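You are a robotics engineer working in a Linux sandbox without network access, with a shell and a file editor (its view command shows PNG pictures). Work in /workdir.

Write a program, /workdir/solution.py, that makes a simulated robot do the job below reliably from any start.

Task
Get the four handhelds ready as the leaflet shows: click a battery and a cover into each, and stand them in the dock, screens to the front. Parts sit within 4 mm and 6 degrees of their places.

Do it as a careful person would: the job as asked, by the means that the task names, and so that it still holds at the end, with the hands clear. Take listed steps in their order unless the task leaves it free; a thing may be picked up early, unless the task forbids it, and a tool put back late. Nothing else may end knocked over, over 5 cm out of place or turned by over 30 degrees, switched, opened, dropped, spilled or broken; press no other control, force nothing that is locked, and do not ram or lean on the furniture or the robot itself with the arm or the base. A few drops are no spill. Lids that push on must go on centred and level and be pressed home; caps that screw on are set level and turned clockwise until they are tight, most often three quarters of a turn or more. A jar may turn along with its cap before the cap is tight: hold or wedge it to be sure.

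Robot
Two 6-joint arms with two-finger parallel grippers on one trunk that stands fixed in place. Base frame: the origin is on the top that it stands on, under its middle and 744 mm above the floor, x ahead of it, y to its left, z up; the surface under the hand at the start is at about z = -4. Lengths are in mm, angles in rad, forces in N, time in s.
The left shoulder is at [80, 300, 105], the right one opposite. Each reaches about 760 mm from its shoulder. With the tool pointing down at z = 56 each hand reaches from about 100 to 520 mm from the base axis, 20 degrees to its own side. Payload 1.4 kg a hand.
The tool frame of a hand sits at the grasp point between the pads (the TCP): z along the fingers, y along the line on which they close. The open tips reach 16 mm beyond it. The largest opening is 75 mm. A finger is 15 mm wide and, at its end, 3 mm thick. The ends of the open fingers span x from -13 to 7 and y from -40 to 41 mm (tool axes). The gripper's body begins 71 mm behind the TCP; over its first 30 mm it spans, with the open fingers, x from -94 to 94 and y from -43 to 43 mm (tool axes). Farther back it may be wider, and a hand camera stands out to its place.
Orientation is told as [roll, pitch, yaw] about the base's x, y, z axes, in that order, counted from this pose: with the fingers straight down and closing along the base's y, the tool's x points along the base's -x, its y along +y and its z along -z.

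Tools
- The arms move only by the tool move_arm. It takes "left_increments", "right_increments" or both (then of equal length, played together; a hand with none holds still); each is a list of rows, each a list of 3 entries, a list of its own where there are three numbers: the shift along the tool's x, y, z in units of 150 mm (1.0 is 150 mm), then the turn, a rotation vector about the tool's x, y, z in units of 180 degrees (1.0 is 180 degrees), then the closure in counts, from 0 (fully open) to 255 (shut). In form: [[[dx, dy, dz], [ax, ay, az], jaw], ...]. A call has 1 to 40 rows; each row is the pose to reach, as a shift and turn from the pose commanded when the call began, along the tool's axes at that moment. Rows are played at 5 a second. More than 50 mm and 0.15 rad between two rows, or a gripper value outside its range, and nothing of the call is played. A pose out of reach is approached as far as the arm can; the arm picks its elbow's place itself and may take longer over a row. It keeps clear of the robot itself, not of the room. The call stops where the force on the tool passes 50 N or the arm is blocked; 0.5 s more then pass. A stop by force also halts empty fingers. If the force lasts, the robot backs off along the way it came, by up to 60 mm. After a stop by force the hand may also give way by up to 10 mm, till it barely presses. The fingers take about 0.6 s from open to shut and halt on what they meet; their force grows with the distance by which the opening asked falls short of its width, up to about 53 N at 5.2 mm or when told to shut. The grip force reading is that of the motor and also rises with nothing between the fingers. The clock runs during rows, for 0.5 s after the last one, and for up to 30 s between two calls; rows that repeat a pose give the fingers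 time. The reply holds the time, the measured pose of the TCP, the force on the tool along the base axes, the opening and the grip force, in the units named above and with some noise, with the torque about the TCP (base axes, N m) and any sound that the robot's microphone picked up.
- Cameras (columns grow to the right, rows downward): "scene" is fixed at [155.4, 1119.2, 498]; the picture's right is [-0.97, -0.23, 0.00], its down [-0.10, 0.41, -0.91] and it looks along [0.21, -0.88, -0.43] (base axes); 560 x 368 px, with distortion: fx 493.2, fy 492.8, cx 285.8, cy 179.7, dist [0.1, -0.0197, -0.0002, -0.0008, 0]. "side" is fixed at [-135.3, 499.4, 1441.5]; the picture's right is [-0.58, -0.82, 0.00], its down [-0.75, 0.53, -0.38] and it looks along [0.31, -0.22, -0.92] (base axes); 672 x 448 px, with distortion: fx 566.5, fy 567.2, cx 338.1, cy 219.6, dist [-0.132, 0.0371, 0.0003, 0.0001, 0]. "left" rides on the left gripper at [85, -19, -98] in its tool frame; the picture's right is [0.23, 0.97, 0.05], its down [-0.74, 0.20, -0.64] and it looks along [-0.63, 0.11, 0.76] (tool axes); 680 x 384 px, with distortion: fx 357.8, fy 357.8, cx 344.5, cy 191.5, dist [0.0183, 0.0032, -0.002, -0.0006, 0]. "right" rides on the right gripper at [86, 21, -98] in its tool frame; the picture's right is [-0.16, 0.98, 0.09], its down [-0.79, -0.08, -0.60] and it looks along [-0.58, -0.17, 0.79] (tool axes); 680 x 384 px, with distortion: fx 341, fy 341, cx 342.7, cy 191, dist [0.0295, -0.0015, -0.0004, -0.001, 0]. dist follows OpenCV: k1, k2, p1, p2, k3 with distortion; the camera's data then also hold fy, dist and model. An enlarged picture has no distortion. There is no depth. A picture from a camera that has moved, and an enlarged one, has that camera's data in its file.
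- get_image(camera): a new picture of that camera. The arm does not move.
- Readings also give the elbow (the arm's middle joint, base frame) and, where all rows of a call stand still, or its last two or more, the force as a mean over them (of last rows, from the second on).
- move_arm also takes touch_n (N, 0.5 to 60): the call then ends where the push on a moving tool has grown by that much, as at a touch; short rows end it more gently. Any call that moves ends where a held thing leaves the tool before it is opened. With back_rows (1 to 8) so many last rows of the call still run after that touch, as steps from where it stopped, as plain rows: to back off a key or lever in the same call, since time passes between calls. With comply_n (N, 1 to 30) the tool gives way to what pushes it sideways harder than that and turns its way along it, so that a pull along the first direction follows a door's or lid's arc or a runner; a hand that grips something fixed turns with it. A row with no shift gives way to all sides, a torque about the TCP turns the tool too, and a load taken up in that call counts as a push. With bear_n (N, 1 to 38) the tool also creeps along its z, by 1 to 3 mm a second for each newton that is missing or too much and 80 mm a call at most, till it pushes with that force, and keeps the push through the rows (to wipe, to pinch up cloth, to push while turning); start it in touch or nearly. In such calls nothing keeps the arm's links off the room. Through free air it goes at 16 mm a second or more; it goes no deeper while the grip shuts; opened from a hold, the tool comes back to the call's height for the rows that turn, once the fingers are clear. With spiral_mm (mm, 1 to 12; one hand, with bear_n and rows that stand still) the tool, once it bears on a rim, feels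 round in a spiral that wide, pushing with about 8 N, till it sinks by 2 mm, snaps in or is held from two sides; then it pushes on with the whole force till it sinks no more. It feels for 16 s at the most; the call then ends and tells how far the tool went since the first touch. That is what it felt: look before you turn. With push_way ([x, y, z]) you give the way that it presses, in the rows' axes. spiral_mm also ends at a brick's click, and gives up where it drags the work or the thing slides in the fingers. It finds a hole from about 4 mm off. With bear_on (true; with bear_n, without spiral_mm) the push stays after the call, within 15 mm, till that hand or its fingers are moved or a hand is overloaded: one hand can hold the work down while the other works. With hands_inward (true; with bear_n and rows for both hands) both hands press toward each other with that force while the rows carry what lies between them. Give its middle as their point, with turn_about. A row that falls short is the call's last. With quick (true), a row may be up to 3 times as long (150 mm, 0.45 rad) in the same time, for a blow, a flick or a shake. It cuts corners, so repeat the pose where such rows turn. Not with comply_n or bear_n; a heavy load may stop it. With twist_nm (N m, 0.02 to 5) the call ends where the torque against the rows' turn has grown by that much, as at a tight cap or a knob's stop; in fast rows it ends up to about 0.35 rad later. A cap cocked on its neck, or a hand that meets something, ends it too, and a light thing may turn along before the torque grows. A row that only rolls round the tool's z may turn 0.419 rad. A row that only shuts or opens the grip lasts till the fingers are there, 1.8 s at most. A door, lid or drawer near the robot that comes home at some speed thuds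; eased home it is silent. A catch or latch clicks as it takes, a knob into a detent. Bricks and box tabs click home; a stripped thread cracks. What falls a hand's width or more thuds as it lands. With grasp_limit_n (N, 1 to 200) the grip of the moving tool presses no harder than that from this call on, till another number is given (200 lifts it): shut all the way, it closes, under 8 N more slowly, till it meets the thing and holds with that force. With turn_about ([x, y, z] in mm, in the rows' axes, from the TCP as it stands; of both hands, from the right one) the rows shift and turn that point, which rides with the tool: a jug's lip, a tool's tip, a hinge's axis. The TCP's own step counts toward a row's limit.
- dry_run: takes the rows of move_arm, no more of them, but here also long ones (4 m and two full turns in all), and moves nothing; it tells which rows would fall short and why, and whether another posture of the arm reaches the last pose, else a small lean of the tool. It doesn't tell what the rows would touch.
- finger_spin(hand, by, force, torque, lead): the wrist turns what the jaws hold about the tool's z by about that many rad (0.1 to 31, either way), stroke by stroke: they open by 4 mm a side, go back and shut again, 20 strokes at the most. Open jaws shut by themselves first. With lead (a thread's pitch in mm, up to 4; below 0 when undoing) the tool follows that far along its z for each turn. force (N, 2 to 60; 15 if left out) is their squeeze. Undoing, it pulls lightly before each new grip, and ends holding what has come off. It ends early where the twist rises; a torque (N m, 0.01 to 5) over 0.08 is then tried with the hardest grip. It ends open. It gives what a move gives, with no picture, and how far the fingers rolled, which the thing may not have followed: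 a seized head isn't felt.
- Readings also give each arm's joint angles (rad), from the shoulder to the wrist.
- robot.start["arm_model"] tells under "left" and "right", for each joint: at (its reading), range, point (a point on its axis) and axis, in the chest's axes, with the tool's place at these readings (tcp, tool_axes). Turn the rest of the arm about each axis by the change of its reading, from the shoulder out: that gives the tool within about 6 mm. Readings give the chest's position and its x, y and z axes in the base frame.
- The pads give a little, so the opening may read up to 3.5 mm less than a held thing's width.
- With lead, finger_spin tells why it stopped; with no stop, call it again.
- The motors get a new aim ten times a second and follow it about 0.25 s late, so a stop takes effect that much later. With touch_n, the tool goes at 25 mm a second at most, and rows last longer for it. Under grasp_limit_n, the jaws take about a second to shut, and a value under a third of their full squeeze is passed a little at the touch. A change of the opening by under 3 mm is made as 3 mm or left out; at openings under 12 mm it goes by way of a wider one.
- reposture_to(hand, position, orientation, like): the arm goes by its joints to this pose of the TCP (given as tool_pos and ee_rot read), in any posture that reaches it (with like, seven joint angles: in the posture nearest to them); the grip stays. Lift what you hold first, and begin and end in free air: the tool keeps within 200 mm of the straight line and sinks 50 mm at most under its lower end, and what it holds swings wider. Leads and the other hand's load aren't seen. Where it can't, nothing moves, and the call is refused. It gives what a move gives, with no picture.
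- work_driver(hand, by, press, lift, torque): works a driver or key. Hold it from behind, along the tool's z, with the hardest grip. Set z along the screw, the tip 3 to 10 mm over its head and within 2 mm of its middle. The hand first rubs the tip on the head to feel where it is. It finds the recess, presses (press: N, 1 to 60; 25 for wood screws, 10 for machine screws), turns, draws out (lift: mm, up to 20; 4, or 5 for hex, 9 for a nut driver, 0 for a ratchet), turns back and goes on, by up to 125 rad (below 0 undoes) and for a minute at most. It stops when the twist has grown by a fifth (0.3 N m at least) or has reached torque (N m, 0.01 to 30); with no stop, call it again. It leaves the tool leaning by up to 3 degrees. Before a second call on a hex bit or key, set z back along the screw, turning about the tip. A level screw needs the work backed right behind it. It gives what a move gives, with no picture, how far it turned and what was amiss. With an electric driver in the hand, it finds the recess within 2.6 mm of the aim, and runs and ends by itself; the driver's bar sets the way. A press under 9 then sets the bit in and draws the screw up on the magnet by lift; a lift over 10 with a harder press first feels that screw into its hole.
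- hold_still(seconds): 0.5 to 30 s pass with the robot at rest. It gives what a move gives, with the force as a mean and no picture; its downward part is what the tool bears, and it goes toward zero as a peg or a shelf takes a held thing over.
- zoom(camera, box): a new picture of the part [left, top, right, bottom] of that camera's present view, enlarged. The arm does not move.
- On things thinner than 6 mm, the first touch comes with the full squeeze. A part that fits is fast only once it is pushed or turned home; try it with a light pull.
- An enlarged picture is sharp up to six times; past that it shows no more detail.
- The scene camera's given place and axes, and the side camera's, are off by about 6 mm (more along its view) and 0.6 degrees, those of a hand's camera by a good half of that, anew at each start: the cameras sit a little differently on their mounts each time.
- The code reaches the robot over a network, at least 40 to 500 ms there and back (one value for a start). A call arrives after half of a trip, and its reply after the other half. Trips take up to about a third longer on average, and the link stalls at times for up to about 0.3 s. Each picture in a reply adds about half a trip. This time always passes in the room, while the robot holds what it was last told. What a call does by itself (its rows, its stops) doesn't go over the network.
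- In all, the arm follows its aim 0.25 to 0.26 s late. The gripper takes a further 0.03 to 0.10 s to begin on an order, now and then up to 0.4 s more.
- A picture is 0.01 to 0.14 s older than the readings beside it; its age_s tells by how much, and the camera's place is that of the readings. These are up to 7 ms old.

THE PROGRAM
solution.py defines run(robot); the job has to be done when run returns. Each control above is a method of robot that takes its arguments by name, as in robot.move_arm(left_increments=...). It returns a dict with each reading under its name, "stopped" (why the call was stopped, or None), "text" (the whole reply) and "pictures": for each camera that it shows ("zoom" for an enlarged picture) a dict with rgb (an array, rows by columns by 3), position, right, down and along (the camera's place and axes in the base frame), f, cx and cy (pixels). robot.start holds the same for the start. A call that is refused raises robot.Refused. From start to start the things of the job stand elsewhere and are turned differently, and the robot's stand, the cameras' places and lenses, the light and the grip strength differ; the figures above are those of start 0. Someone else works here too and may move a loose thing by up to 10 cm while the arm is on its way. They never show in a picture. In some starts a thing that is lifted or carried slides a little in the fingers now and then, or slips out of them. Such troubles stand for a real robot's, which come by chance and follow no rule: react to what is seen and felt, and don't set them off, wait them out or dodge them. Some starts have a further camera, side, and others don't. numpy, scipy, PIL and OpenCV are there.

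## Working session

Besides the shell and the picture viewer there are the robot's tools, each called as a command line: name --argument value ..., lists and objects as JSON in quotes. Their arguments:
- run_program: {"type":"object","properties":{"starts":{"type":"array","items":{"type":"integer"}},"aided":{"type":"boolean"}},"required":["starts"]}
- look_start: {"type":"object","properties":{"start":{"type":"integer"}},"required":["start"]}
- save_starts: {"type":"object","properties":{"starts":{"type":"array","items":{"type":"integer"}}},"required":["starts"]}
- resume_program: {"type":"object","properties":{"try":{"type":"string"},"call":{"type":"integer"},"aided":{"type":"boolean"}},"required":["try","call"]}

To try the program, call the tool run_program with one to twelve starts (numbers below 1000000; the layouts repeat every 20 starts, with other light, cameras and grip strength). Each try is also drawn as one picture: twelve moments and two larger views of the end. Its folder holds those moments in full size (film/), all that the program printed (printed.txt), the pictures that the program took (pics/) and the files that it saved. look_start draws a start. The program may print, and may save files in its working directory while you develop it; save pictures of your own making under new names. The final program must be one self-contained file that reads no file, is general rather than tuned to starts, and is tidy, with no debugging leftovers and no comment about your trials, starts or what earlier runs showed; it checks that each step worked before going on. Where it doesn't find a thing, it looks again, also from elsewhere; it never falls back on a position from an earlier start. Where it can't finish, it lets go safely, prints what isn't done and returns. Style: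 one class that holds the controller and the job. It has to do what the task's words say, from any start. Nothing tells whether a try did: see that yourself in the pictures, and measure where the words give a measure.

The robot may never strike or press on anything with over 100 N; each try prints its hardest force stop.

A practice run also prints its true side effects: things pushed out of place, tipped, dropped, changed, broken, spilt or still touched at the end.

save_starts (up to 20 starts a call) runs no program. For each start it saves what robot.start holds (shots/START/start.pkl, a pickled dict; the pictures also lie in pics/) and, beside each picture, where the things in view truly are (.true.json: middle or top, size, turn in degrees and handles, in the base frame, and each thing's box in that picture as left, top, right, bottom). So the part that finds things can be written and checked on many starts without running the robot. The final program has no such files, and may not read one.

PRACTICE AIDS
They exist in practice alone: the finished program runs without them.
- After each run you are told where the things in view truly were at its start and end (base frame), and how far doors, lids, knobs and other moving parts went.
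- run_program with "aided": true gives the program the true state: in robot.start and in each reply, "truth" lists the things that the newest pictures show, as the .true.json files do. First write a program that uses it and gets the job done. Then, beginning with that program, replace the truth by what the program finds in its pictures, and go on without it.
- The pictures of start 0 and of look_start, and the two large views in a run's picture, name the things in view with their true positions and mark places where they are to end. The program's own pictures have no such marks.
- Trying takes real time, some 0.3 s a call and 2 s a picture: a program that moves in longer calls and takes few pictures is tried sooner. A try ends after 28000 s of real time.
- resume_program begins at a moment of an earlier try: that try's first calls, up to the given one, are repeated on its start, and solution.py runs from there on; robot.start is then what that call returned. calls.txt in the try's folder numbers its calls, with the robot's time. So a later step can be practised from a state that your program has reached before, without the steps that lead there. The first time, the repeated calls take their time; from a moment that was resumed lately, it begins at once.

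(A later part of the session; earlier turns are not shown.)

```bash
cd /workdir && cat src/j2_look.py src/j3_move.py
```

```text
    # ------------------------------------------------------------ looking

    def as_seen(self, view, pose):
        """A pose in the camera's axes, as far away as it would be for a thing of the model's size."""
        return scaled(inverse(self.where(view.hand.camera)) @ pose, 1 / self.scale)

    def in_room(self, view, pose):
        return self.where(view.hand.camera) @ scaled(pose, self.scale)

    def screens(self, view, things):
        """The boxes by which things hide others in a view."""
        back = inverse(self.where(view.hand.camera))
        return [(scaled(back @ frame, 1 / self.scale), half / self.scale) for frame, half in self.solids(things)]

    def photograph(self, hand):
        """A new view, with a fit of the hand's own fingers, and then without the robot's parts."""
        view = make_view(self.robot.get_image(camera=hand.name)["pictures"][hand.name])
        view.hand, view.reply = hand, self.reply
        back = inverse(hand.camera.value)
        view.fingers = fit_shape(view, finger_shape(hand.opening, hand.camera.value[:3, 3]), back,
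                                 spread((3, 3, 5), 0.2), FAR)
        for side, hull in itertools.product((1, -1), FINGER_HULLS):
            leave_out(view, apply(back, on_finger(hull, side, hand.opening)), 4)
        leave_out(view, apply(back, list(itertools.product((8, -90), (-62, 62), (-64, -100)))), 2)
        other, back = self.other(hand), inverse(self.where(hand.camera))
        balls, free = self.balls(other, other.q, other.opening), view.free.copy()
        for middle, radius in sorted(zip(apply(back, balls[:, :3]), balls[:, 3] + 4), key=lambda b: b[1] - b[0][2]):
            if middle[2] > max(radius + 6, 0.4 * np.linalg.norm(middle)):
                pixels = view.f * radius * np.linalg.norm(middle) / middle[2] ** 2
                cv2.circle(free, [int(p) for p in project(view, middle)], int(pixels), middle[2] - radius, -1)
        view.free = np.minimum(view.free, free)
        return view

    def absorb_fingers(self, view):
        """Learn from the fingers' outline how the camera sits on the hand."""
        camera, fit = view.hand.camera, view.fingers
        if fit.score > 0.8:
            rows = np.zeros((3, len(self.cov)))
            rows[:, camera.slot] = -adjoint(camera.value)[:3]
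            self.observe(rows, (camera.value @ fit.pose)[:3, 3], fit.noise[:3, :3] + 0.3 ** 2 * EYE, 25)

    def sight(self, view, thing):
        """How the pose of a thing in a view changes with each of the unknowns."""
        pose = self.where(thing)
        rows = adjoint(inverse(pose)) @ (self.motion(thing) - self.motion(view.hand.camera))
        rows[:3, self.size.slot] = inverse(self.as_seen(view, pose))[:3, 3:]
        rows[:3] /= self.scale
        return rows

    def absorb(self, view, thing, fit, sure):
        """Take in the fit of a thing; where a sure one doesn't agree with the belief, the thing has moved."""
        def agrees():
            miss = between(self.as_seen(view, self.where(thing)), fit.pose)
            return self.observe(self.sight(view, thing), miss, fit.noise + MODEL_NOISE, 35)

        if thing.fresh or not agrees():
            if not sure:
                return
            self.put(thing, self.in_room(view, fit.pose), thing.holder, spread(100, 30))
            agrees()
            if not thing.holder:
                self.settle(thing)
        thing.fresh, thing.sightings = False, thing.sightings + 1
        view.found.append(thing)
        view.points = np.concatenate([view.points, fit.points])

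    def convincing(self, view, kind, fit):
        """Whether a fit proves a thing at a new place: it is good and sharp, hides no edges that have been
        found, and has the thing rest on the table or on other things."""
        if fit.score < kind.scores[1] or fit.support < kind.support or (np.diag(fit.noise) > spread(2.5, 2.5) ** 2).any():
            return False
        if hidden(np.zeros(3), view.points, [(fit.pose @ frame, half) for frame, half in kind.shape.blocks], -2).sum() > 10:
            return False
        pose, leeway = self.in_room(view, fit.pose), 8 if self.calibrated else 35
        body = np.concatenate([apply(self.on(pose, frame), LATTICE * half * self.scale) for frame, half in kind.solids])
        height = body[:, 2].min() - self.floor.value[0] + 2
        borne = any(distances(body, frame, half).min() < 5 for frame, half in self.solids(
            thing for thing in self.things if thing.kind is not kind or thing in view.found))
        if kind is DOCK:
            return abs(height) < leeway and lean(pose) < leeway / 3
        return -leeway < height and (height < leeway or borne) and not inside(pose[:3, 3], self.solids(self.of_kind(DOCK), 2))

    def refit(self, view, thing):
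        """Fit a known thing near its place, and farther off where that isn't good. Things mostly slide along
        the pads or the top that bears them, and are taken to have moved in other ways only on good evidence."""
        shape, guess = thing.kind.shape, self.as_seen(view, self.where(thing))
        screens = self.screens(view, [other for other in self.things if other not in [thing, *view.missed]])
        rows, normal, free = self.sight(view, thing), np.abs(thing.value[1 if thing.holder else 2, :3]), spread(8, 4)
        likely = np.clip(2 * np.sqrt(np.diag(rows @ self.cov @ rows.T)), spread(4.5 - 4 * normal, 0.8 + 3 * normal), free)
        best = fit_shape(view, shape, guess, likely, CLOSE if thing.holder is view.hand else NEAR, screens)
        if thing.holder is view.hand:
            guess = self.as_seen(view, self.tool(view.hand) @ squared(thing.value))
        for doubt, margin in ((likely, 1.1), (free, 1.2 if thing.fresh else 1.9)):
            if best.score * margin < 1:
                fit = fit_shape(view, shape, guess, doubt, FAR, screens)
                rise = np.abs(between(guess, fit.pose)[:3]) @ normal
                if fit.score > thing.kind.scores[0] - 0.1 and merit(fit) > (margin + rise / 50) * merit(best):
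                    best = fit
        return self.recount(view, thing, best, screens) if thing.kind is DOCK else best

    def recount(self, view, dock, fit, screens):
        """The dock looks much the same one pocket along: believe it there when the views so far speak for that."""
        steps = ORIGIN, shift(PITCH), shift(-PITCH)
        fits = [fit] + [fit_shape(view, DOCK.shape, fit.pose @ step, spread(2, 1), NEAR, screens) for step in steps[1:]]
        evidence = np.array([fit.support - 0.45 * fit.amount for fit in fits])
        dock.leads = np.maximum(dock.leads + evidence - evidence[0], -200)
        best = (dock.leads - (0, 10, 10)).argmax()
        if best:
            self.put(dock, self.on(dock.value, steps[best]), None, spread(10, 3))
            dock.leads = 0
        return fits[best]

    def track(self, view):
        """Measure the known things in a view, from the top down, and list those that should show but don't."""
        view.found, view.missed, view.hunches, view.points = [], [], [], np.zeros((0, 3))
        for thing in sorted(self.things, key=lambda thing: -self.where(thing)[2, 3]):
            kind = thing.kind
            if shows(view, apply(self.as_seen(view, self.where(thing)), kind.shape.point)).mean() < 0.15:
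                continue
            fit = self.refit(view, thing)
            score = 0 if explained(view, fit) else (fit.support - 5) / fit.amount
            if score > kind.scores[0] - 0.1:
                loose = thing.holder or thing.fresh
                self.absorb(view, thing, fit, score > kind.scores[0] if loose else self.convincing(view, kind, fit))
            elif score < kind.scores[0] - 0.2 and fit.amount > kind.support and not thing.holder:
                view.missed.append(thing)
        return view

    def look(self, hand):
        return self.track(self.photograph(hand))

    def scan(self, view, fallen=False):
        """Search a view for things that are new or not where they were, or also for those that may have fallen."""
        for thing in view.missed:
            self.miss(thing)
        for thing in self.lost:
            self.examine(view, [(thing.kind, self.as_seen(view, thing.value))])
        sought = [DOCK, *(stage.part for stage in self.stages)]
        sought += [self.stages[0].before, self.stages[0].after] if self.stages else [CLOSED]
        searches = SEARCHES[any(thing.kind is DOCK for thing in view.found):] + (FALLEN if fallen else [])
        for pattern, heights, count, options in searches:
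            options = [(kind, pose) for kind, pose in options if kind in sought]
            for height in heights if options else ():
                plane = shift(*self.tool(view.hand)[:2, 3], self.floor.value[0] + height * self.scale)
                for spot in candidates(view, pattern, self.as_seen(view, plane), count):
                    self.examine(view, [(kind, spot @ pose) for kind, pose in options])
        for pocket in () if self.stages else self.pockets():
            self.examine(view, [(CLOSED, self.as_seen(view, pocket))])

    def examine(self, view, guesses):
        """Believe in the best of some guesses if it convinces, and no longer in the things whose place it takes."""
        screens = self.screens(view, [thing for thing in self.things if thing.holder or thing in view.found])
        kind, fit = max(((kind, fit_shape(view, kind.shape, guess, spread(12, (4, 4, 8)), WIDE, screens))
                         for kind, guess in guesses), key=lambda option: merit(option[1]))
        if 0.45 < fit.score < 0.9:
            fit = max(fit, fit_shape(view, kind.shape, fit.pose, spread(10, 10), FAR, screens), key=merit)
        if explained(view, fit):
            return
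        if self.convincing(view, kind, fit):
            thing = self.new_thing(kind, self.in_room(view, fit.pose))
            for old in self.things:
                if not old.holder and old not in view.found and (
                        old.kind is DOCK if kind is DOCK else inside(old.value[:3, 3], self.solids([thing], 3))):
                    self.forget(old)
            self.things.append(thing)
            self.absorb(view, thing, fit, True)
        elif fit.score > 0.7 and fit.support > 14:
            view.hunches.append(fit)

    def forget(self, thing):
        self.things = [other for other in self.things if other is not thing]

    def miss(self, thing):
        """Count a thing as lost. The arms keep clear of its last place until all things are found again."""
        self.last_seen = self.where(thing)[:3, 3]
        self.forget(thing)
        if not thing.holder:
            self.lost.append(thing)

    def survey(self):
        """Look over the table with both hands. A first pass through the pictures learns the arms' errors,
        and a second one, which starts from these, the things' places."""
        count, prior, views = len(self.unknowns), self.cov.copy(), []
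        for hand, posture in itertools.product(self.hands, SURVEY):
            with contextlib.suppress(RuntimeError):
                self.travel(hand, self.posed(hand, posture))
            views.append(self.photograph(hand))
        for self.calibrated in (False, True):
            self.unknowns, self.cov, self.things, self.lost = self.unknowns[:count], prior.copy(), [], []
            for view in views:
                self.note(view.reply)
                self.absorb_fingers(view)
                self.scan(self.track(view))
        for view in views:
            self.note(view.reply)
            self.chart(view)
        for kinds in (HANDHELDS, [BATTERY], [COVER]):
            for thing in sorted(self.of_kind(*kinds), key=lambda thing: -thing.sightings)[4:]:
                self.forget(thing)
        anchor = sum(np.eye(len(self.cov))[hand.base.slot] for hand in self.hands)[[0, 1, 2, 5]]
        self.observe(anchor, np.zeros(4), 0.0)  # no picture tells where the whole scene is, so keep it from drifting
        self.last_seen = None
        self.fences = [self.outline((*HANDHELDS, BATTERY, COVER), 420), self.outline((*HANDHELDS, COVER, DOCK), 200)]

    def outline(self, kinds, width):
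        """The half planes that bound the table between the robot and some kinds of things."""
        corners = [apply(frame, LATTICE * half)[:, :2] for frame, half in self.solids(self.of_kind(*kinds))]
        return ConvexHull(np.concatenate(corners + [rectangle(-100, 200, -420, width)])).equations

    def chart(self, view):
        """Note how plain the table looks between the arms: things can be set down where it shows no edges."""
        plane = self.as_seen(view, shift(*CHART_MIDDLE, self.floor.value[0] - 4))
        colour, seen = laid_on(view, plane, np.divide(CHART_HALF, self.scale), CHART_CELL / self.scale)
        steps = ndimage.morphological_gradient(cv2.blur(colour, (2, 2)), (3, 3, 1)).max(2)
        self.roughness = np.minimum(self.roughness, np.where(ndimage.binary_erosion(seen), steps, 60))

    def rough(self, pose, half):
        """The strongest edge that the table shows under a thing."""
        points = apply(pose, FOOTPRINT * (half * self.scale + 10))[:, :2]
        cells = (points - CHART_MIDDLE)[:, ::-1] / CHART_CELL + np.array(self.roughness.shape) // 2
        return np.sort(ndimage.map_coordinates(self.roughness, cells.T, order=0, cval=60))[-5:].mean()

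    # ------------------------------------------------------------ keeping clear

    def balls(self, hand, q, opening, load=None):
        """Balls (x, y, z, radius) that fill a hand's load, the hand, and its arm down to the shoulder."""
        pose, points, axes = chain(hand.arm, q + hand.bias.value + hand.play.value)
        balls = [np.c_[apply(load.value @ scaled(frame, self.scale), LATTICE * half * self.scale), np.zeros(len(LATTICE))]
                 for frame, half in (load.kind.solids if load else ())]
        balls = np.concatenate(balls + [on_finger(FINGER_BALLS, 1, opening), on_finger(FINGER_BALLS, -1, opening),
                                        PALM_BALLS, [[*apply(hand.camera.value, (0, 0, -12)), 32]]])
        balls[:, :3] = apply(pose @ hand.flange.value, balls[:, :3])
        links = np.concatenate([[points[4] + 24 * axes[4]], LINKS @ points])
        balls = np.concatenate([balls, np.c_[links, np.full(len(links), 39.0)]])
        balls[:, :3] = apply(hand.base.value, balls[:, :3])
        return balls

    def surroundings(self, hand, but=(), alone=False):
        """What a hand has to keep clear of; `alone` leaves out the other arm."""
        boxes = self.solids(thing for thing in self.things + self.lost if thing.holder is not hand and thing not in but)
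        boxes += FIXTURES + [(shift(z=self.floor.value[0] - 104), (2000, 2000, 100))]
        other = self.other(hand)
        return SimpleNamespace(backs=np.array([inverse(frame)[:3] for frame, _ in boxes]),
                               halves=np.array([half for _, half in boxes])[:, :, None],
                               arm=self.balls(other, other.q, other.opening)[-1 if alone else 0:])

    def clearance(self, balls, around):
        """How far an arm's balls stay from the things, from the arms, and inside the known part of the room."""
        centres, radii = balls[:, :3], balls[:, 3]
        beyond = np.abs(around.backs[:, :, :3] @ centres.T + around.backs[:, :, 3:]) - around.halves
        things = np.linalg.norm(np.maximum(beyond, 0), axis=1) + np.minimum(beyond.max(1), 0) - radii
        trays, dock = ((centres[:, :2] @ fence[:, :2].T + fence[:, 2]).max(1) for fence in self.fences)
        return np.array([things[:, :-3].min(), min(apart(balls, around.arm), apart(balls[:-len(LINKS)], balls[-3:])),
                         (np.maximum(35 + 0.36 * centres[:, 2] - trays, 20 - dock) - radii).min()])

    def effort(self, hand, pose, opening, around):
        """How awkward a pose is for an arm; infinite where it can't be taken."""
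        q = self.joints(hand, pose)
        spare = slack(hand.arm, q)
        if spare < 3:
            return np.inf
        things, arms, fence = self.clearance(self.balls(hand, q, opening), around)
        if things < -1.5 or arms < 8:
            return np.inf
        return 25 / spare + 6 / (things + 2) + 30 / arms + max(0.0, -fence) / 1.5 + self.misgiving(hand, pose)

    def misgiving(self, hand, pose):
        """The extra effort of poses like those that a hand has just failed at, so that others get their turn."""
        return sum(25 * math.exp(-max(gap(pose, aims[hand.name])) / 25) for aims in self.failures)

    def descend(self, cost, middle, reach):
        """The least cost and its place within a box, by ever narrower random draws around the best ones so far."""
        def draw(centres, share):
            places = centres + share * self.random.uniform(np.negative(reach), reach, centres.shape)
            return [(cost(place), place) for place in np.clip(places, np.subtract(middle, reach), np.add(middle, reach))]

        best = draw(np.tile(middle, (350, 1)), 1.0)
        for share, count in ((0.5, 12), (0.35, 10), (0.25, 6), (0.2, 4), (0.15, 3), (0.1, 2), (0.05, 1)):
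            best = sorted(best, key=lambda option: option[0])[:count]
            best += draw(np.tile([place for _, place in best], (60 // count, 1)), share)
        return min(best, key=lambda option: option[0])

    def route(self, hand, goal, onward):
        """Poses that lead to a goal: the straight way through the postures, or else a detour. The robot's own
        check has to let the tool through them, and on to some further poses."""
        around, load = self.surroundings(hand), self.load(hand)
        opening = max(hand.opening, 75 - hand.jaw / 3.4)

        def margins(pose):
            q = self.joints(hand, pose)
            return np.append(self.clearance(self.balls(hand, q, opening, load), around), slack(hand.arm, q))

        ends = self.tool(hand), goal
        needed = np.minimum((16, 25, 0, 1), np.minimum(*map(margins, ends)) - (2, 3, 5, 1))
        a, b = (posture_of(hand.arm, inverse(hand.arm.foot) @ pose) for pose in ends)
        refusals = 0
        for attempt in range(600):
            width = min(1.0, attempt / 150 + refusals / 4) * np.array([0.3, 70, 50, 0.3, 0.3, 0.3])
            bend = (self.random.normal(size=6) + (0.3 * hand.side, -0.7, 1, -0.3, 0, 0)) * width
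            shares = np.sort(self.random.uniform(size=(2, 6 if attempt > 200 else 1)), axis=0)
            poses = self.arc(hand, [a, *(a + (b - a) * shares + bend)[:2 * attempt], b])
            if all((margins(pose) >= needed).all() for pose in poses[1::2] + poses[::2]):
                rows = self.rows(hand, self.steps(hand, poses[::-1 - len(poses) // 36][::-1] + list(onward)))
                if "short" not in self.robot.dry_run(**rows)["text"]:
                    return poses
                refusals += 1
                if refusals > 7:
                    break
        raise RuntimeError(f"the {hand.name} arm has no free way")

    # ------------------------------------------------------------ moving

    @staticmethod
    def posed(hand, posture):
        """The pose of one of the listed postures."""
        mirror = math.radians(hand.side)
        return hand.arm.foot @ pose_of(hand.arm, np.multiply(posture, (mirror, 1, 1, abs(mirror), mirror, mirror)))

    @staticmethod
    def arc(hand, postures):
        """Poses along a chain of postures, near enough to each other for rows."""
        poses = []
        for a, b in zip(postures, postures[1:]):
            probe = [pose_of(hand.arm, posture) for posture in np.linspace(a, b, 5)]
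            count = 1 + int(4 * np.max([np.divide(gap(p, q), (30, 7)) for p, q in zip(probe, probe[1:])]))
            poses += [hand.arm.foot @ pose_of(hand.arm, posture) for posture in np.linspace(a, b, count + 1)[1:]]
        return poses

    def steps(self, hand, poses):
        """The nudges of the commanded pose that lead the tool through true poses; turns go on past half a circle."""
        here = chain(hand.arm, hand.q)[0]
        steps = [between(here, chain(hand.arm, self.joints(hand, pose))[0]) for pose in poses]
        for last, step in zip(steps, steps[1:]):
            if np.linalg.norm(step[3:] - last[3:]) > np.pi:
                step[3:] *= 1 - 2 * np.pi / np.linalg.norm(step[3:])
        return steps

    @staticmethod
    def rows(hand, steps):
        return {hand.name + "_increments": [[(v[:3] / 150).tolist(), (v[3:] / np.pi).tolist(), hand.jaw] for v in steps]}

    def command(self, hand, steps, **options):
        """Play nudges of the commanded pose as rows; gives why the call was stopped, or None."""
        self.note(self.robot.move_arm(**self.rows(hand, steps), **options))
        for thing in self.things:
            if thing.holder and thing.holder.opening < thing.holder.width - 5:
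                self.lose(thing, "slipped out of the fingers")
        return self.reply["stopped"]

    def follow(self, hand, poses):
        """Lead the tool through true poses."""
        for k in range(0, len(poses), 40):
            if self.command(hand, self.steps(hand, poses[k:k + 40])):
                raise RuntimeError(f"the {hand.name} arm was stopped: {self.reply['stopped']}")

    def line(self, hand, goal, step=12.0):
        """Move the tool straight to a pose, in rows of `step` mm."""
        here = self.tool(hand)
        way, (mm, degrees) = between(here, goal), gap(here, goal)
        count = 1 + int(max(mm / step, degrees / 4))
        self.follow(hand, [here @ nudge(way * (k + 1) / count) for k in range(count)])

    def reach(self, hand, goal, within=1.0, step=12.0):
        """Move straight to a pose, and correct what the soft joints leave of the way, unless the hand touches."""
        for _ in range(3):
            if np.abs(between(goal, self.tool(hand)) * (1, 1, 0.7, 100, 100, 60)).max() < within:
                break
            self.line(hand, goal, step)
            if gap(goal, self.tool(hand))[0] > 12 or np.linalg.norm(hand.force) > 1.5 * TOUCH:
                raise RuntimeError(f"the {hand.name} hand was held up")
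            if np.linalg.norm(hand.force) > TOUCH:
                break

    def travel(self, hand, goal, *onward):
        """Take a free way to a goal from which the tool is to go on to further poses."""
        hand.aim = (*onward, goal)[0]
        if max(gap(self.tool(hand), goal)) > 4:
            poses, hand.retreat = self.route(hand, goal, onward), None
            self.follow(hand, poses)
        hand.retreat = goal

    def park(self, hand):
        if gap(self.tool(hand), self.posed(hand, REST))[0] > 15:
            self.travel(hand, self.posed(hand, REST))

    @staticmethod
    def ask_opening(hand, opening):
        """Have the next rows open the fingers this wide."""
        hand.jaw = int(np.clip(255 - 3.4 * opening, 0, 255))

    def set_opening(self, hand, opening, **options):
        self.ask_opening(hand, opening)
        self.command(hand, np.zeros((2, 6)), **options)
```

```bash
cd /workdir && cat src/e_view.py src/d_models.py
```

```text
# ---------------------------------------------------------------- pictures (poses in the camera's axes)

EDGE_NOISE = 0.7  # pixels
CLOSE, NEAR, WIDE, FAR = (2, 2), (4, 2, 2), (16, 8, 3, 2, 2), (24, 16, 8, 3, 2, 2)  # the reaches of a fit's rounds
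SWARM = np.random.default_rng(0).normal(size=(100, 6)) * (np.arange(100) * 0.382 % 1)[:, None]


def camera_pose(picture):
    pose = shift(*picture["position"])
    axes = np.array([picture["right"], picture["down"], picture["along"]]).T
    pose[:3, :3] = Rotation.from_matrix(axes).as_matrix()
    return pose


def make_view(picture):
    """A picture without its distortion, and for each pixel the depth up to which nothing hides things."""
    f, centre = picture["f"], np.array([picture["cx"], picture["cy"]])
    rgb = picture["rgb"].astype(np.float32)
    free = np.full(rgb.shape[:2], 2000, np.float32)
    if picture.get("dist") is not None:
        lens, ideal = (np.array([[f, 0, centre[0]], [0, fy, centre[1]], [0, 0, 1]]) for fy in (picture["fy"], f))
        maps = cv2.initUndistortRectifyMap(lens, np.array(picture["dist"], float), None, ideal,
                                           free.shape[::-1], cv2.CV_32FC1)
        rgb = cv2.remap(rgb, *maps, cv2.INTER_CUBIC, borderMode=cv2.BORDER_REPLICATE)
        free = cv2.remap(free, *maps, cv2.INTER_NEAREST)
    smooth = cv2.GaussianBlur(rgb, (0, 0), 0.7)
    colour = np.dstack([rgb, 100 * np.ptp(smooth, axis=2) / (np.abs(smooth).max(2) + 25)])
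    return SimpleNamespace(f=f, centre=centre, colour=colour, free=cv2.erode(free, np.ones((5, 5)), borderValue=0))


def project(view, points):
    return view.centre + view.f * points[..., :2] / np.maximum(points[..., 2:], 1.0)


def shows(view, points):
    """Which points fall on a free part of the picture."""
    u, v = np.rint(project(view, points)).astype(int).T
    height, width = view.free.shape
    ok = (points[:, 2] > 20) & (u >= 0) & (u < width) & (v >= 0) & (v < height)
    ok[ok] = view.free[v[ok], u[ok]] > points[ok, 2]
    return ok


def leave_out(view, points, margin):
    """Leave out the part of the picture that a convex body covers."""
    points = points[points[:, 2] > 10]
    if len(points) > 2:
        hull = cv2.convexHull(np.rint(project(view, points)).astype(np.int32))
        cv2.fillConvexPoly(view.free, hull, 0)
        cv2.polylines(view.free, [hull], True, 0, 2 * margin)


def laid_on(view, plane, half, cell):
    """The picture laid onto a plane (rows along its y), and which cells of it are in view."""
    x, y = np.meshgrid(*(np.arange(-int(h / cell), int(h / cell) + 1) * cell for h in half))
    points = apply(plane, np.c_[x.ravel(), y.ravel(), np.zeros(x.size)])
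    steep = np.abs(points @ plane[:3, 2]) > 0.33 * np.linalg.norm(points, axis=1)
    pixels = project(view, points).reshape(*x.shape, 2).astype(np.float32)
    smooth = cv2.GaussianBlur(view.colour, (0, 0), 0.5 * cell)
    return cv2.remap(smooth, pixels, None, cv2.INTER_LINEAR), (shows(view, points) & steep).reshape(x.shape)


def candidates(view, pattern, plane, count):
    """The likeliest poses of a pattern on a plane, by masked correlation over all its turns."""
    cell, grid = pattern.cell, [fft.next_fast_len(700 // pattern.cell, real=True)] * 2
    colour, seen = laid_on(view, plane, (335, 335), cell)
    value, middle = colour @ pattern.tint * seen, len(seen) // 2 - pattern.half
    picture = fft.rfft2(np.array([seen, value, value * value], np.float32), grid)[[0, 0, 0, 1, 2, 1]]
    best, yaws = np.zeros(grid, np.float32), np.zeros(grid)
    for yaw, grids in pattern.grids.items():
        spectra = fft.rfft2(grids, grid).conj()
        n, t, tt, v, vv, tv = fft.irfft2(picture * spectra[[0, 1, 2, 0, 0, 1]], grid)
        n = np.maximum(n, 1)
        energy = np.maximum(tt - t * t / n, 0.02 * n) * np.maximum(vv - v * v / n, 60 * n)
        score = (tv - t * v / n) / np.sqrt(energy) * np.clip(2 * n / spectra[0, 0, 0].real - 0.5, 0, 1)
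        yaws[score > best] = yaw
        best = np.maximum(best, score)
    found = []
    while len(found) < count and best.max() > 0.45:
        row, column = (int(i) for i in np.unravel_index(best.argmax(), grid))
        found.append(plane @ lying((column - middle) * cell, (row - middle) * cell, 0, yaws[row, column]))
        cv2.circle(best, (column, row), int(30 / cell), 0, -1)
    return found


def edges_in(view, shape, pose, blocks=()):
    """The shape's edge points in view: index, place, pixel, normal to the inside and weight."""
    index, point, inward, weight = facing(shape, inverse(pose)[:3, 3])
    point = apply(pose, point)
    ok = shows(view, point)
    if ok.any():
        ok &= ~hidden(np.zeros(3), point, blocks, 1.0)
    index, point, inward, weight = index[ok], point[ok], inward[ok], weight[ok]
    pixel = project(view, point)
    along = project(view, point + 0.1 * shape.along[index] @ pose[:3, :3].T) - pixel
    normal = along[:, ::-1] * (1, -1) / (np.linalg.norm(along, axis=1)[:, None] + 1e-12)
    inward = project(view, point + 0.1 * inward @ pose[:3, :3].T) - pixel
    normal *= np.sign((normal * inward).sum(1))[:, None]
    spacing = np.linalg.norm(along, axis=1) * 10 * shape.step
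    return index, point, pixel, normal, weight * np.minimum(1, spacing / 5)


def match_edges(view, tint, pixel, normal, reach):
    """For each edge point, how far along its normal the picture has its strongest such edges, and how strong."""
    steps = np.arange(-2 * reach - 4, 2 * reach + 5) / 2
    line = pixel[:, None] + steps[:, None] * normal[:, None]
    side = 1.2 * normal[:, None, ::-1] * (1, -1)
    colour = sum(cv2.remap(view.colour, (line + k * side).astype(np.float32), None, cv2.INTER_LINEAR,
                           borderMode=cv2.BORDER_REPLICATE) for k in (-1, 0, 1)) / 3
    slope = ndimage.correlate1d(np.einsum("ijk,ik->ij", colour, tint), [-0.3, -0.45, 0, 0.45, 0.3], axis=1)
    before, here, after = slope[:, 2:-4], slope[:, 3:-3], slope[:, 4:-2]
    strength = np.maximum(here, 0) * (here >= before) * (here > after)
    offset = steps[3:-3] + np.clip(0.25 * (before - after) / np.minimum(before - 2 * here + after, -1e-6), -0.25, 0.25)
    best = np.arange(len(pixel)), np.argsort(-strength, axis=1)[:, :2 + reach // 5].T
    return offset[best], strength[best]


def fit_shape(view, shape, guess, doubt, reaches, blocks=()):
    """Fit a shape to the picture's edges, from a guess that is good to the spread `doubt`. Each round
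    lets a swarm of starts settle on the edges within its reach (pixels), and goes on from the best.

    Gives the pose, its covariance, the amount of edges in view, the amount found (support),
    their ratio (score) and the points found."""
    pose, prior = guess, np.diag(1 / doubt ** 2)
    for reach in reaches:
        index, point, pixel, normal, weight = edges_in(view, shape, pose, blocks)
        if len(index) < 12:
            return SimpleNamespace(pose=guess, amount=0.0, support=0.0, score=0.0)
        offset, strength = match_edges(view, shape.tint[index], pixel, normal, reach)
        trust = np.clip((strength - 1.5) / 4, 0, 1)
        worth = trust * (strength + 10) / (strength + 14)
        pull = view.f / point[:, 2:] * np.c_[normal, -(normal * point[:, :2] / point[:, 2:]).sum(1)]
        rows = np.c_[pull @ pose[:3, :3], np.cross(point - pose[:3, 3], pull) @ pose[:3, :3]]
        back, steps = between(pose, guess), SWARM[:1 if reach < 3 else 4 * reach] * doubt
        steps *= min(1.0, 1.3 * reach / np.linalg.norm(rows * doubt, axis=1).mean())
        for width in np.geomspace(max(1.0, 0.3 * reach), 0.7, 3 + min(reach // 2, 4)):
            miss = offset - (steps @ rows.T)[:, None]
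            share = worth / (1 + (miss / width) ** 2) ** 2
            share *= weight / np.maximum(share.sum(1, keepdims=True), 1) / EDGE_NOISE ** 2
            information = rows.T @ (share.sum(1)[:, :, None] * rows) + prior
            steps = np.linalg.solve(information, ((share * offset).sum(1) @ rows + prior @ back)[:, :, None])[:, :, 0]
        miss = offset - (steps @ rows.T)[:, None]
        best = ((worth * np.exp(-miss ** 2)).max(1) @ weight - 0.5 * (((steps - back) / doubt) ** 2).sum(1)).argmax()
        pose = pose @ nudge(steps[best])
    support = weight * (trust * (np.abs(miss[best]) < 1) * (strength > 0.6 * strength[0])).max(0)
    return SimpleNamespace(pose=pose, noise=np.linalg.inv(information[best]), amount=weight.sum(), support=support.sum(),
                           score=support.sum() / weight.sum(), points=point[support > 0.9 * weight])


def merit(fit):
    return fit.score * fit.support ** 0.3


def explained(view, fit):
    """Whether a fit has found little but the edges of the things that have been found before."""
    return fit.support < 5 or (cdist(project(view, fit.points), project(view, view.points)) < 4).any(1).sum() >= 0.6 * len(fit.points)


# ---------------------------------------------------------------- the things, at their largest size
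# x runs across a thing, y the way its arrow points, z out of its back; the dock's y is its rear.

ORIGIN = np.eye(4)
BATTERY_SEAT = shift(z=11.0)
COVER_SEAT = shift(z=16.5)
PITCH = 85
MOUTHS = [shift(PITCH * k, 1.3, 58.6) @ turn(x=-10) for k in (-1.5, -0.5, 0.5, 1.5)]
STANDING = shift(z=43) @ turn(z=180) @ turn(x=90)  # a handheld in a pocket, from the pocket's mouth
FACE_UP = turn(y=180)
FACES, SIDES = (ORIGIN, FACE_UP), (turn(y=90), turn(y=-90))
SCREEN, BUTTON = rectangle(-20.25, 20.25, -3.4, 58.2), rectangle(-9.55, 9.55, -16.8, -7.3)


def make_kind(name, step, edges, solids, support, scores=(0.7, 0.8), blocks=None):
    """A kind of thing: its shape, the boxes that it fills, the support that a first sight of it needs,
    and the scores that a later and a first sight need."""
    solids = [(frame, np.array(half, float)) for frame, half in solids]
    return SimpleNamespace(name=name, shape=make_shape(step, edges, blocks or solids), solids=solids,
                           half=solids[0][1], support=support, scores=scores)


def battery_edges(frame, bottom):
    top = frame @ shift(z=7.1)
    edges = box(frame, (18.5, 27.5, 7), BLUE, 1.0, bottom=bottom)
    edges += printed(top, rectangle(-16.6, 16.6, -25.5, 15.25), GOLD)
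    edges += printed(top, rectangle(-16.6, 16.6, 15.25, 25.3), -BLUE, 0.3, (1, 2, 3))
    edges += printed(top, arrow(-10.25, -0.1, 12.25, 3.9, 11.6), -GOLD)
    edges += printed(top, rectangle(-13, 7, -20.9, -18.8), -LIGHT, 0.5, (0, 2))
    edges += printed(top, rectangle(-13, 13, -16.25, -14.15), -LIGHT, 0.5, (0, 2))
    for x in (-8.6, 0, 8.6):
        edges += printed(top, rectangle(x - 3.4, x + 3.4, 16.75, 24.6), GOLD)
    return edges


def cover_edges(frame):
    return (box(frame, (24, 34, 5.45), SLATE, 1.15, bottom=0.4)
            + box(frame, (24, 34, 5.2), LIGHT, 1.15, top=0, upright=0, bottom=0, crease=1))


def handheld_edges():
    edges = box(shift(z=6.45), (27, 75, 4.55), ORANGE, 1.1, bottom=0, upright=0.5, crease=0.2)
    edges += printed(shift(z=11.3), disc(0, 58.2, 5), -ORANGE)
    for yaw, a, b in ((0, 26, 75), (90, 74, 27), (180, 26, 75), (270, 74, 27)):
        edges += printed(turn(z=yaw) @ shift(y=-b) @ turn(x=90), rectangle(-a, a, 1.9, 11), ORANGE, 0.5, (0,))
    return edges


def front_edges():
    face = FACE_UP @ shift(z=11.2)
    edges = box(FACE_UP @ shift(z=4.55), (27, 75, 6.45), SLATE, 2.0, top=0.5, upright=0.5, bottom=0)
    edges += printed(face, SCREEN, BLUE + 0.5 * LIGHT, 0.7) + printed(face, BUTTON, GOLD, 2.0)
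    for top in (-20.5, -32.3, -44.1, -55.9):
        edges += printed(face, rectangle(-20, 20, top - 9.4, top), LIGHT, 0.6)
    return edges


def rim_edges(frame, a, b, tint, rounding, weight, crease):
    """The rim of a hollow with the half sizes a and b."""
    sides = [(frame @ turn(z=yaw), *half) for yaw, half in zip((0, 90, 180, 270), [(a, b), (b, a)] * 2)]
    return [edge(apply(side, (-c, -d, 0)), apply(side, (c, -d, 0)), side[:3, 2], side[:3, 1], tint, rounding,
                 weight, crease) for side, c, d in sides]


def bay_edges():
    edges = rim_edges(shift(z=11), 18.8, 28.1, ORANGE, 1.1, 1.0, 0.2)
    edges += printed(shift(z=4.3), arrow(-10.9, -0.3, 13.15, 4.5, 12.9), LIGHT)
    for x in (-9.3, 0, 9.3):
        edges += printed(shift(z=4.3), rectangle(x - 3.7, x + 3.7, 17.7, 26.05), GOLD)
    return edges


def make_dock():
    edges, blocks = box(shift(z=11), (180, 50, 11), -LIGHT, 2.5, bottom=0.5), [(shift(z=11), (179, 49, 10.5))]
    for mouth in MOUTHS:
        edges += box(mouth @ shift(z=-17), (35, 18, 17), -LIGHT, 2.3, bottom=0)
        edges += rim_edges(mouth, 28.2, 12.2, LIGHT, 1.5, 0.7, 0.4)
        edges += printed(shift(z=22.9), disc(mouth[0, 3], -38.4, 2.35, 6), GREEN, 3)
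        for side in (1, -1):
            blocks += [(mouth @ shift(0, 15 * side, -22), (35, 2.5, 21.5)),
                       (mouth @ shift(32 * side, 0, -22), (2.5, 18, 21.5))]
    solids = [(shift(z=11), (180, 50, 11))] + [(mouth @ shift(z=-20), (35, 18, 20)) for mouth in MOUTHS]
    return make_kind("dock", 4.0, edges, solids, 90, (0.52, 0.67), blocks)


BODY = (ORIGIN, (27, 75, 11))
UNDERSIDE = printed(FACE_UP @ shift(z=6.7), rectangle(-18.3, 18.3, -27.3, 27.3), BLUE, 0.8)
BATTERY = make_kind("battery", 2.5, battery_edges(ORIGIN, 0.3) + UNDERSIDE, [(ORIGIN, (18.5, 27.5, 7))], 45)
COVER = make_kind("cover", 2.5, cover_edges(ORIGIN), [(ORIGIN, (24, 34, 5.5))], 28, (0.72, 0.86))
EMPTY = make_kind("handheld without battery", 3.0, handheld_edges() + bay_edges(), [BODY], 55, (0.7, 0.8),
                  [(shift(z=-4), (27, 75, 7))] + [(shift(k * 23.15, 0, 7), (3.85, 75, 4)) for k in (1, -1)]
                  + [(shift(0, k * 51.65, 7), (27, 23.35, 4)) for k in (1, -1)])
LOADED = make_kind("handheld with battery", 3.0, handheld_edges() + battery_edges(BATTERY_SEAT, 0),
                   [BODY, (BATTERY_SEAT, BATTERY.half)], 55)
CLOSED = make_kind("handheld with cover", 3.0, handheld_edges() + front_edges() + cover_edges(COVER_SEAT),
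                   [BODY, (COVER_SEAT, COVER.half)], 55)
DOCK = make_dock()
HANDHELDS = (EMPTY, LOADED, CLOSED)

# What to search a picture for: a pattern, its height over the floor, and what it may turn out to be.
SEARCHES = [
    (make_pattern(-LIGHT, 6, range(-135, -44, 3),
                  [(rectangle(-200, 200, -70, 80), 0), (rectangle(-180, 180, -58, 55), 1)]),
     (14,), 1, [(DOCK, shift(x, y, -18)) for x in range(-60, 61, 15) for y in (-10, 10)]),
    (make_pattern(ORANGE, 3, range(0, 180, 6),
                  [(rectangle(-35, 35, -85, 85), 0), (rectangle(-27, 27, -75, 75), 1),
                   (rectangle(-20, 20, -29, 29), 0)]),
     (22,), 5, [(kind, lying(0, 0, -11, yaw)) for kind in HANDHELDS for yaw in (0, 180)]),
    (make_pattern(GOLD, 2, range(0, 360, 12),
                  [(rectangle(-23, 23, -32, 32), 0), (rectangle(-17, 17, -26, 15), 1),
                   (arrow(-10.5, 0, 12.5, 4, 12), 0.1), (rectangle(-12.5, 12.5, 17, 25), 0.6),
                   (rectangle(-13, 11, -21, -14.5), 0.5)]),
     (14, 38), 6, [(BATTERY, shift(z=-7))]),
    (make_pattern(-LIGHT, 3, range(0, 180, 10), [(rectangle(-35, 35, -45, 45), 0), (rectangle(-26, 26, -36, 36), 1)]),
     (5.5, 30), 8, [(COVER, ORIGIN)]),
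]
# The same for things that have fallen on another face.
FALLEN = [
    (make_pattern(GOLD, 3, range(0, 360, 8),
                  [(rectangle(-27, 27, -75, 75), 0), (SCREEN, 0.15), (BUTTON, 1), (rectangle(-20, 20, -65, -20), 0.8)]),
     (33, 55), 3, [(CLOSED, shift(z=-11) @ FACE_UP)]),
    (make_pattern(ORANGE, 3, range(0, 180, 4), [(rectangle(-15, 15, -85, 85), 0), (rectangle(-5, 5, -75, 75), 1)]),
     (54,), 3, [(CLOSED, lying(0, 0, -27, yaw) @ side @ shift(z=-6.5)) for side in SIDES for yaw in (0, 180)]),
    (make_pattern(BLUE, 2, range(0, 180, 10), [(rectangle(-14, 14, -35, 35), 0), (rectangle(-7, 7, -27, 27), 1)]),
     (37,), 3, [(BATTERY, lying(0, 0, -18.5, yaw) @ side) for side in SIDES for yaw in (0, 180)]),
    (make_pattern(BLUE, 2, range(0, 180, 10), [(rectangle(-26, 26, -35, 35), 0), (rectangle(-18, 18, -27, 27), 1)]),
     (14, 38), 3, [(BATTERY, shift(z=-7) @ face) for face in (*FACES, turn(z=180))]),
]


# ---------------------------------------------------------------- the hand (y from a finger's pad outward)

FINGER = [(-40, 1.25, -22.5), (-8.1, -0.15, 14.7), (3.65, 0.2, 16.45), (4.5, 2.8, 16.6), (4.7, 7.6, -11.3),
          (4.85, 16.85, -33.7)]
FINGER_HULLS = (FINGER[:5] + [(5, 0, -22)],
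                [FINGER[0], FINGER[4], (5, 0, -11), (5, 24, -44), (5, 28, -56), (5, 28, -75), (5, 0, -75),
                 (-90, 1, -58), (-90, 1, -75)])
FINGER_BALLS = np.array([(-6.5, 1.5, 13.4, 1.5), (3, 1.5, 15, 1.5)] + [
    (x, radius, z, radius) for z, radius, back, count in (
        (7, 2.2, -12, 2), (0, 2.8, -18, 3), (-12, 4, -27, 3), (-25, 6.5, -36, 3), (-40, 10, -47, 3),
        (-60, 13.5, -80, 4)) for x in np.linspace(back, 5 - radius, count)])
PALM_BALLS = [(x, y, -85, 18) for x in (-80, -44, -8) for y in (-29, 0, 29)] + [
    (-44, 0, -120, 34), (-44, 0, -150, 36), (-44, 0, -185, 38), (5, 0, -125, 16), (30, 0, -122, 16), (55, 0, -118, 16)]
LINKS = np.r_[np.linspace(*np.eye(6)[[3, 2]], 6), np.linspace(*np.eye(6)[[2, 1]], 6)[1:4]]  # shares of the joints' places
LATTICE = np.array(list(itertools.product((-1, 0, 1), (-1, -0.5, 0, 0.5, 1), (-1, 1))))
FIXTURES = [(shift(z=15), (58, 58, 20)), (shift(z=30), (42, 42, 30)), (shift(z=55), (32, 32, 60)),
            (shift(-65, 0, 350), (85, 22, 250))] + [
    solid for y in (300, -300) for solid in ((shift(67, y, 70), (48, 45, 75)), (shift(60, y, 0), (52, 102, 10)))]


def on_finger(points, side, opening):
    """Points of a finger in the tool's axes."""
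    points = np.array(points, float)
    points[:, 1] = side * (points[:, 1] + opening / 2)
    return points


def finger_shape(opening, eye):
    """The outline of both fingers as the hand's camera sees it."""
    edges = []
    for side in (1, -1):
        corners = on_finger(FINGER[0 if opening / 2 - side * eye[1] > 6 else 2:], side, opening)[::-side]
        edges += [edge(a, b, (0.66, 0, -0.75), np.zeros(3), -LIGHT, weight=3 if np.linalg.norm(a - b) < 5 else 1)
                  for a, b in zip(corners, corners[1:])]
    return make_shape(1.0, edges)


# ---------------------------------------------------------------- grasps

def make_grasp(kind, frame, tilt, price, reach=(4, 0, 16.5)):
    """A grasp that brings the tool's point `reach` to the origin of a frame on a thing. The fingers
    come down the frame's z and close along its y; `tilt` leans the hand towards its camera."""
    return SimpleNamespace(frame=frame, hold=turn(y=-tilt) @ DOWN @ shift(*np.negative(reach)), price=price,
                           width=2 * np.abs(frame[:3, 1]) @ kind.half)


def squared(held):
    """The nearest pose in the tool's axes in which a thing sits square and centred between the pads."""
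    across = held[:3, :3] @ np.rint(held[1, :3])
    held = nudge((0, 0, 0, *np.cross(across, EYE[1]))) @ held
    return shift(y=-held[1, 3]) @ held


BATTERY.grasps, COVER.grasps = (
    [make_grasp(kind, face @ lying(0, 0, -3, yaw) @ shift(-5), tilt, price + (yaw % 180 == 0) * across)
     for face in FACES for yaw in (0, 90, 180, 270) for tilt, price in ((0, 0), (-10, 1), (10, 1), (20, 4))]
    for kind, across in ((BATTERY, 0.5), (COVER, 1.5)))
CLOSED.grasps = [make_grasp(CLOSED, face @ lying(0, y, -4.5, yaw) @ shift(-5), tilt, price + (abs(tilt) + abs(y)) / 15)
                 for face, ys, price in ((ORIGIN, (0, -18, -36), 0), (FACE_UP, (0,), 25))
                 for yaw in (90, 270) for y in ys for tilt in (0, -12, 15, 30)]
CLOSED.grasps += [make_grasp(CLOSED, FACE_UP @ lying(0, y, 1, 90), tilt, price + abs(y - 36) / 10, (-2, 0, 5))
                  for y in (48, 36) for tilt, price in ((-35, 0), (-20, 1.5), (-45, 0.5))]
BATTERY.side_grasps = [make_grasp(BATTERY, side @ lying(0, 0, 4, yaw) @ shift(-5), tilt, 0)
                       for side in SIDES for yaw in (0, 90, 180, 270) for tilt in (0, -20, 20)]
CLOSED.side_grasps = [make_grasp(CLOSED, side @ lying(0, y, 12, yaw) @ shift(-5), tilt, abs(tilt) / 15 + (y < 0))
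                      for side in SIDES for yaw in (90, 270) for y in (52, -52) for tilt in (0, 20)]
COVER.side_grasps = []
PRESSES = {kind.name: [make_grasp(kind, lying(0, 0, kind.half[2], yaw), tilt, tilt / 10)
                       for yaw in (0, 90, 180, 270) for tilt in (0, 12)] for kind in (BATTERY, COVER)}

STAGES = (SimpleNamespace(part=BATTERY, before=EMPTY, after=LOADED, seat=BATTERY_SEAT, yaws=(0,)),
          SimpleNamespace(part=COVER, before=LOADED, after=CLOSED, seat=COVER_SEAT, yaws=(0, 180)))
ON_SEAT = (2.5, 11, 6)  # the misfit up to which a part can be pressed home


def least(table):
    """The index of a table's least effort."""
    if not np.isfinite(table).any():
        raise RuntimeError("neither hand reaches")
    return np.unravel_index(table.argmin(), table.shape)
```

```bash
cd /workdir && cat dev/ed.py dev/dbg.py dev/e5.py dev/e7.py dev/logs.py dev/va.py mk.sh final.sh; ls runs | tail -15
```

```text
def sub(p,*pairs):
    p='/workdir/'+p; s=open(p).read()
    for a,b in pairs:
        assert a in s,(p,a); s=s.replace(a,b)
    open(p,'w').write(s)
def span(p,a,b,new):
    p='/workdir/'+p; s=open(p).read(); i=s.index(a); j=s.index(b,i) if b else len(s); open(p,'w').write(s[:i]+new+s[j:])


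import pickle
np.set_printoptions(precision=2,suppress=True,linewidth=200)
DEG=np.array([1,1,1,57.3,57.3,57.3])
class Rec:
    def __init__(s,robot): s.r=robot; s.start=robot.start; s.Refused=robot.Refused; s.log=[]; s.job=None; s.truth=robot.start.get('truth')
    def __getattr__(s,name):
        def call(**kw):
            snap=pickle.dumps({k:v for k,v in s.job.snapshot().items()}) if name=='get_image' else None
            r=getattr(s.r,name)(**kw); s.log.append((name,kw,dict(r),snap))
            if name=='dry_run' and 'short' in r['text'] and 'short' not in s.log[-2][2]['text']: print(f'   #{len(s.log)} dry',len(list(kw.values())[0]),r['text'][r['text'].find('('):][:70])
            if r.get('truth'): s.truth=r['truth']
            return r
        return call
def _snapshot(s):
    return dict(cov=s.cov.astype(np.float32) if 0 else None,values=[u.value for u in s.unknowns],cams={h.name:s.where(h.camera) for h in s.hands},tools={h.name:s.tool(h) for h in s.hands},scale=s.scale,things=[(t.kind.name,s.where(t),t.holder and t.holder.name) for t in s.things])
Job.snapshot=_snapshot
def extra(r): return [l for l in r['text'].split('\n') if not l.startswith(('left_','right_','chest','clock','left joints','right joints','stops so far'))]
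def show(job,things=None):
    for t in sorted(things or job.things,key=lambda t:t.kind.name):
        P=job.where(t); print('   ',t.kind.name,P[:3,3].round(1),round(heading(P),1),round(lean(P),1))
def run(robot):
    rec=Rec(robot)
    if 'RESUME' in globals():
        print('resume start keys',[k for k in robot.start if not k.startswith(('left','right'))],list(robot.start.get('pictures',{})))
        rec.start=dict(robot.start); rec.start.update(robot.hold_still(seconds=0.5)); rec.start['pictures']={c:robot.get_image(camera=c)['pictures'][c] for c in ('left','right')}
    job=rec.job=Job(rec)
    try: exp(job)
    finally: pickle.dump((rec.start,rec.log),open('log.pkl','wb'))
def _name(a):
    if isinstance(a,SimpleNamespace):
        if hasattr(a,'kind'): return ('empt' if a.kind is EMPTY else a.kind.name.split()[-1][:4])+('H' if a.kind in HANDHELDS else '')+str(JOB[0].where(a)[:3,3].round().astype(int).tolist())
        if hasattr(a,'jaw'): return a.name[0].upper()
        if hasattr(a,'hold'): return 'g(%d,%d,y%d)'%(heading(a.frame),round(-math.degrees(math.atan2(-a.hold[0,2],-a.hold[2,2]))),a.frame[1,3])
        return ''
    if isinstance(a,np.ndarray) and a.shape==(4,4): return str(a[:3,3].round().astype(int).tolist()+[round(heading(a))])
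    return str(a) if isinstance(a,(int,np.integer,str)) else ''
JOB=[None]
def _trace(n):
    f=getattr(Job,n)
    def g(s,*a,**k):
        JOB[0]=s; print(f'#{len(s.robot.log)} t{s.reply["clock"]:.0f}',n.upper(),*[_name(x) for x in a]); return f(s,*a,**k)
    setattr(Job,n,g)
for _n in 'pick lay_down insert press hand_over stand search'.split():
    if hasattr(Job,_n): _trace(_n)
_vp=Job.viewpoint
def _viewpoint(s,*a,**k):
    r=_vp(s,*a,**k)
    if r is None: print('NOVIEW',a[0].name)
    return r
Job.viewpoint=_viewpoint
_cmd=Job.command
def _command(s,h,steps,**k):
    try: return _cmd(s,h,steps,**k)
    finally:
        e=extra(s.reply)
        if e or np.linalg.norm(h.force)>9: print(f'   #{len(s.robot.log)}',h.name[0],'F',h.force,'z %.1f'%s.tool(h)[2,3],'op',h.opening,*e)
Job.command=_command
_fit=fit_shape; FITS=[]
def fit_shape(view,shape,*a,**k):
    f=_fit(view,shape,*a,**k); FITS.append((shape,f)); return f
_mis=Job.misfit
def _misfit(s,*a):
    m=_mis(s,*a)
    if m[0]<15 and (m[0]>1.3 or m[2]>2.5): print('   misfit',m)
    return m
Job.misfit=_misfit
_trk=Job.track
def _track(s,view):
    JOB[0]=s; FITS.clear(); held=[(t,t.value) for t in s.things if t.holder]; _trk(s,view)
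    if view.missed: print(f'   #{len(s.robot.log)} missed',*map(_name,view.missed))
    for t,v in held:
        if t not in view.found: print(f'   #{len(s.robot.log)} held not seen by',view.hand.name,[(float(round(f.score,2)),round(f.amount)) for sh,f in FITS if sh is t.kind.shape])
        elif gap(v,t.value)[0]>1.5 or gap(v,t.value)[1]>1.2: print(f'   #{len(s.robot.log)} slid',(between(v,t.value)*DEG).round(1))
    return view
Job.track=_track
_dis=Job.examine
def _examine(s,view,g):
    JOB[0]=s; k=len(view.found); FITS.clear(); _dis(s,view,g)
    if len(s.fences[0])>1 and len(view.found)>k: t=view.found[-1]; print(f'   #{len(s.robot.log)} discover',_name(t),'lean %.0f score %.2f'%(lean(t.value),max(f.score for _,f in FITS)))
Job.examine=_examine
def exp(s):
    import io
    out=io.StringIO()
    try:
        with contextlib.redirect_stdout(out):
            try: s.run()
            finally: show(s)
    finally:
        t=out.getvalue(); open('trace.txt','w').write(t)
        print('\n'.join(l[:110] for l in t.split('\n') if l.startswith(('Setback','Not done','All four','NOVIEW')) or 'heard' in l and 'snap' not in l)[-900:])
_follow=Job.follow; DROPS={}; RNG=[]
def follow(s,h,poses):
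    t=s.load(h)
    if not RNG: RNG.append(np.random.default_rng(int(abs(s.robot.start['pictures']['left']['rgb'].astype(int).sum()))))
    r=RNG[0]
    if t and h.retreat is None and len(poses)>3 and DROPS.get(t.kind.name,0)<(3 if t.kind is CLOSED else 1) and r.random()<(.4 if t.kind is CLOSED else .3):
        DROPS[t.kind.name]=DROPS.get(t.kind.name,0)+1
        _follow(s,h,poses[:r.integers(1,len(poses))]); P=s.where(t); print(f'Setback INJECT #{len(s.robot.log)}',_name(t),'lean %.0f'%lean(P))
        s.set_opening(h,h.opening+7); s.set_opening(h,0)
    _follow(s,h,poses)
Job.follow=follow
def exp(s):
    import io
    out=io.StringIO()
    try:
        with contextlib.redirect_stdout(out):
            try: s.run()
            finally: show(s)
    finally:
        t=out.getvalue(); open('trace.txt','w').write(t)
        print('\n'.join(l[:110] for l in t.split('\n') if 'slipped' not in l and l.startswith(('Setback','Not done','All four','NOVIEW')) or 'heard' in l and 'snap' not in l)[-900:])
# iterate over logged pictures with the belief restored
from vw import *
class _R:
    def get_image(s,camera): return s.r
def frames(run,every=1,lo=55,hi=9999,want=None):
    st,log=loadlog(run); r=_R(); r.start=st; job=Job(r); ids=[i for i,l in enumerate(log) if l[0]=='get_image' and lo<=i+1<=hi]
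    for i in ids[::every]:
        n,kw,r.r,snap=log[i]; sn=pickle.loads(snap)
        if want and not want(sn,kw['camera']): continue
        job.note(next(l[2] for l in log[i::-1] if l[0] not in ('get_image','dry_run')))
        for u,v in zip(job.unknowns[:12],sn['values']): u.value=v
        job.unknowns=job.unknowns[:12]; m=job.unknowns[-1].slot.stop; job.cov=np.zeros((m,m)); job.calibrated=True
        for h in job.hands: job.loosen(h.play,[PLAY]*6)
        H={h.name:h for h in job.hands}
        job.things=[job.unknown(inverse(job.tool(H[h]))@P if h else P,spread(.5,.2),kind=K[k],holder=H.get(h),held=h,fresh=False,firm=False,sightings=1,leads=0) for j,(k,P,h) in enumerate(sn['things'])]
        v=job.photograph(job.hands[kw['camera']=='right']); v.missed=[]; v.truth=r.r.get('truth'); yield i+1,job,v
# va.py run idx... : crops with the belief AFTER each picture (+raw for none)
from vw import *
st,log=loadlog(sys.argv[1]); ids=[i for i,l in enumerate(log) if l[0]=='get_image']; ims=[]
box=[int(x) for x in next((a[2:].split(',') for a in sys.argv if a.startswith('+b')),(130,0,530,280))]
for i in [int(a) for a in sys.argv[2:] if a[0]!='+']:
    i=max(j for j in ids if j<i); n,kw,r,snap=log[i]; sn=pickle.loads(snap); nx=pickle.loads(log[ids[min(ids.index(i)+1,len(ids)-1)]][3]); v=make_view(r['pictures'][kw['camera']]); cam=sn['cams'][kw['camera']]
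    it=[(K[k].shape,scaled(inverse(cam)@(sn['tools'][h]@inverse(nx['tools'][h])@P if h else P),1/sn['scale'])) for k,P,h in nx['things'] if '+all' in sys.argv or k in('cover','battery')]
    v.free[:]=2000; o=draw(v,[] if '+raw' in sys.argv else it)[2*box[1]:2*box[3],2*box[0]:2*box[2]].copy(); cv2.putText(o,f'{i+1} {kw["camera"]}',(5,25),0,.9,(0,0,255),2); ims.append(o)
mont(ims,'/workdir/dev/m1.png',min(3,len(ims)),min(1,1700/min(3,len(ims))/ims[0].shape[1]))
#!/bin/bash
cd /workdir; cat src/[a-y]*.py dev/dbg.py "$@" > solution.py; python -m py_compile solution.py
#!/bin/bash
cd /workdir; cat src/*.py > solution.py; python -m py_compile solution.py; wc -l solution.py
025_start67
025_start68
025_start69
026_start66
026_start69
026_start70
026_start71
026_start72
026_start73
026_start74
026_start75
026_start76
026_start77
026_start78
026_start79
```

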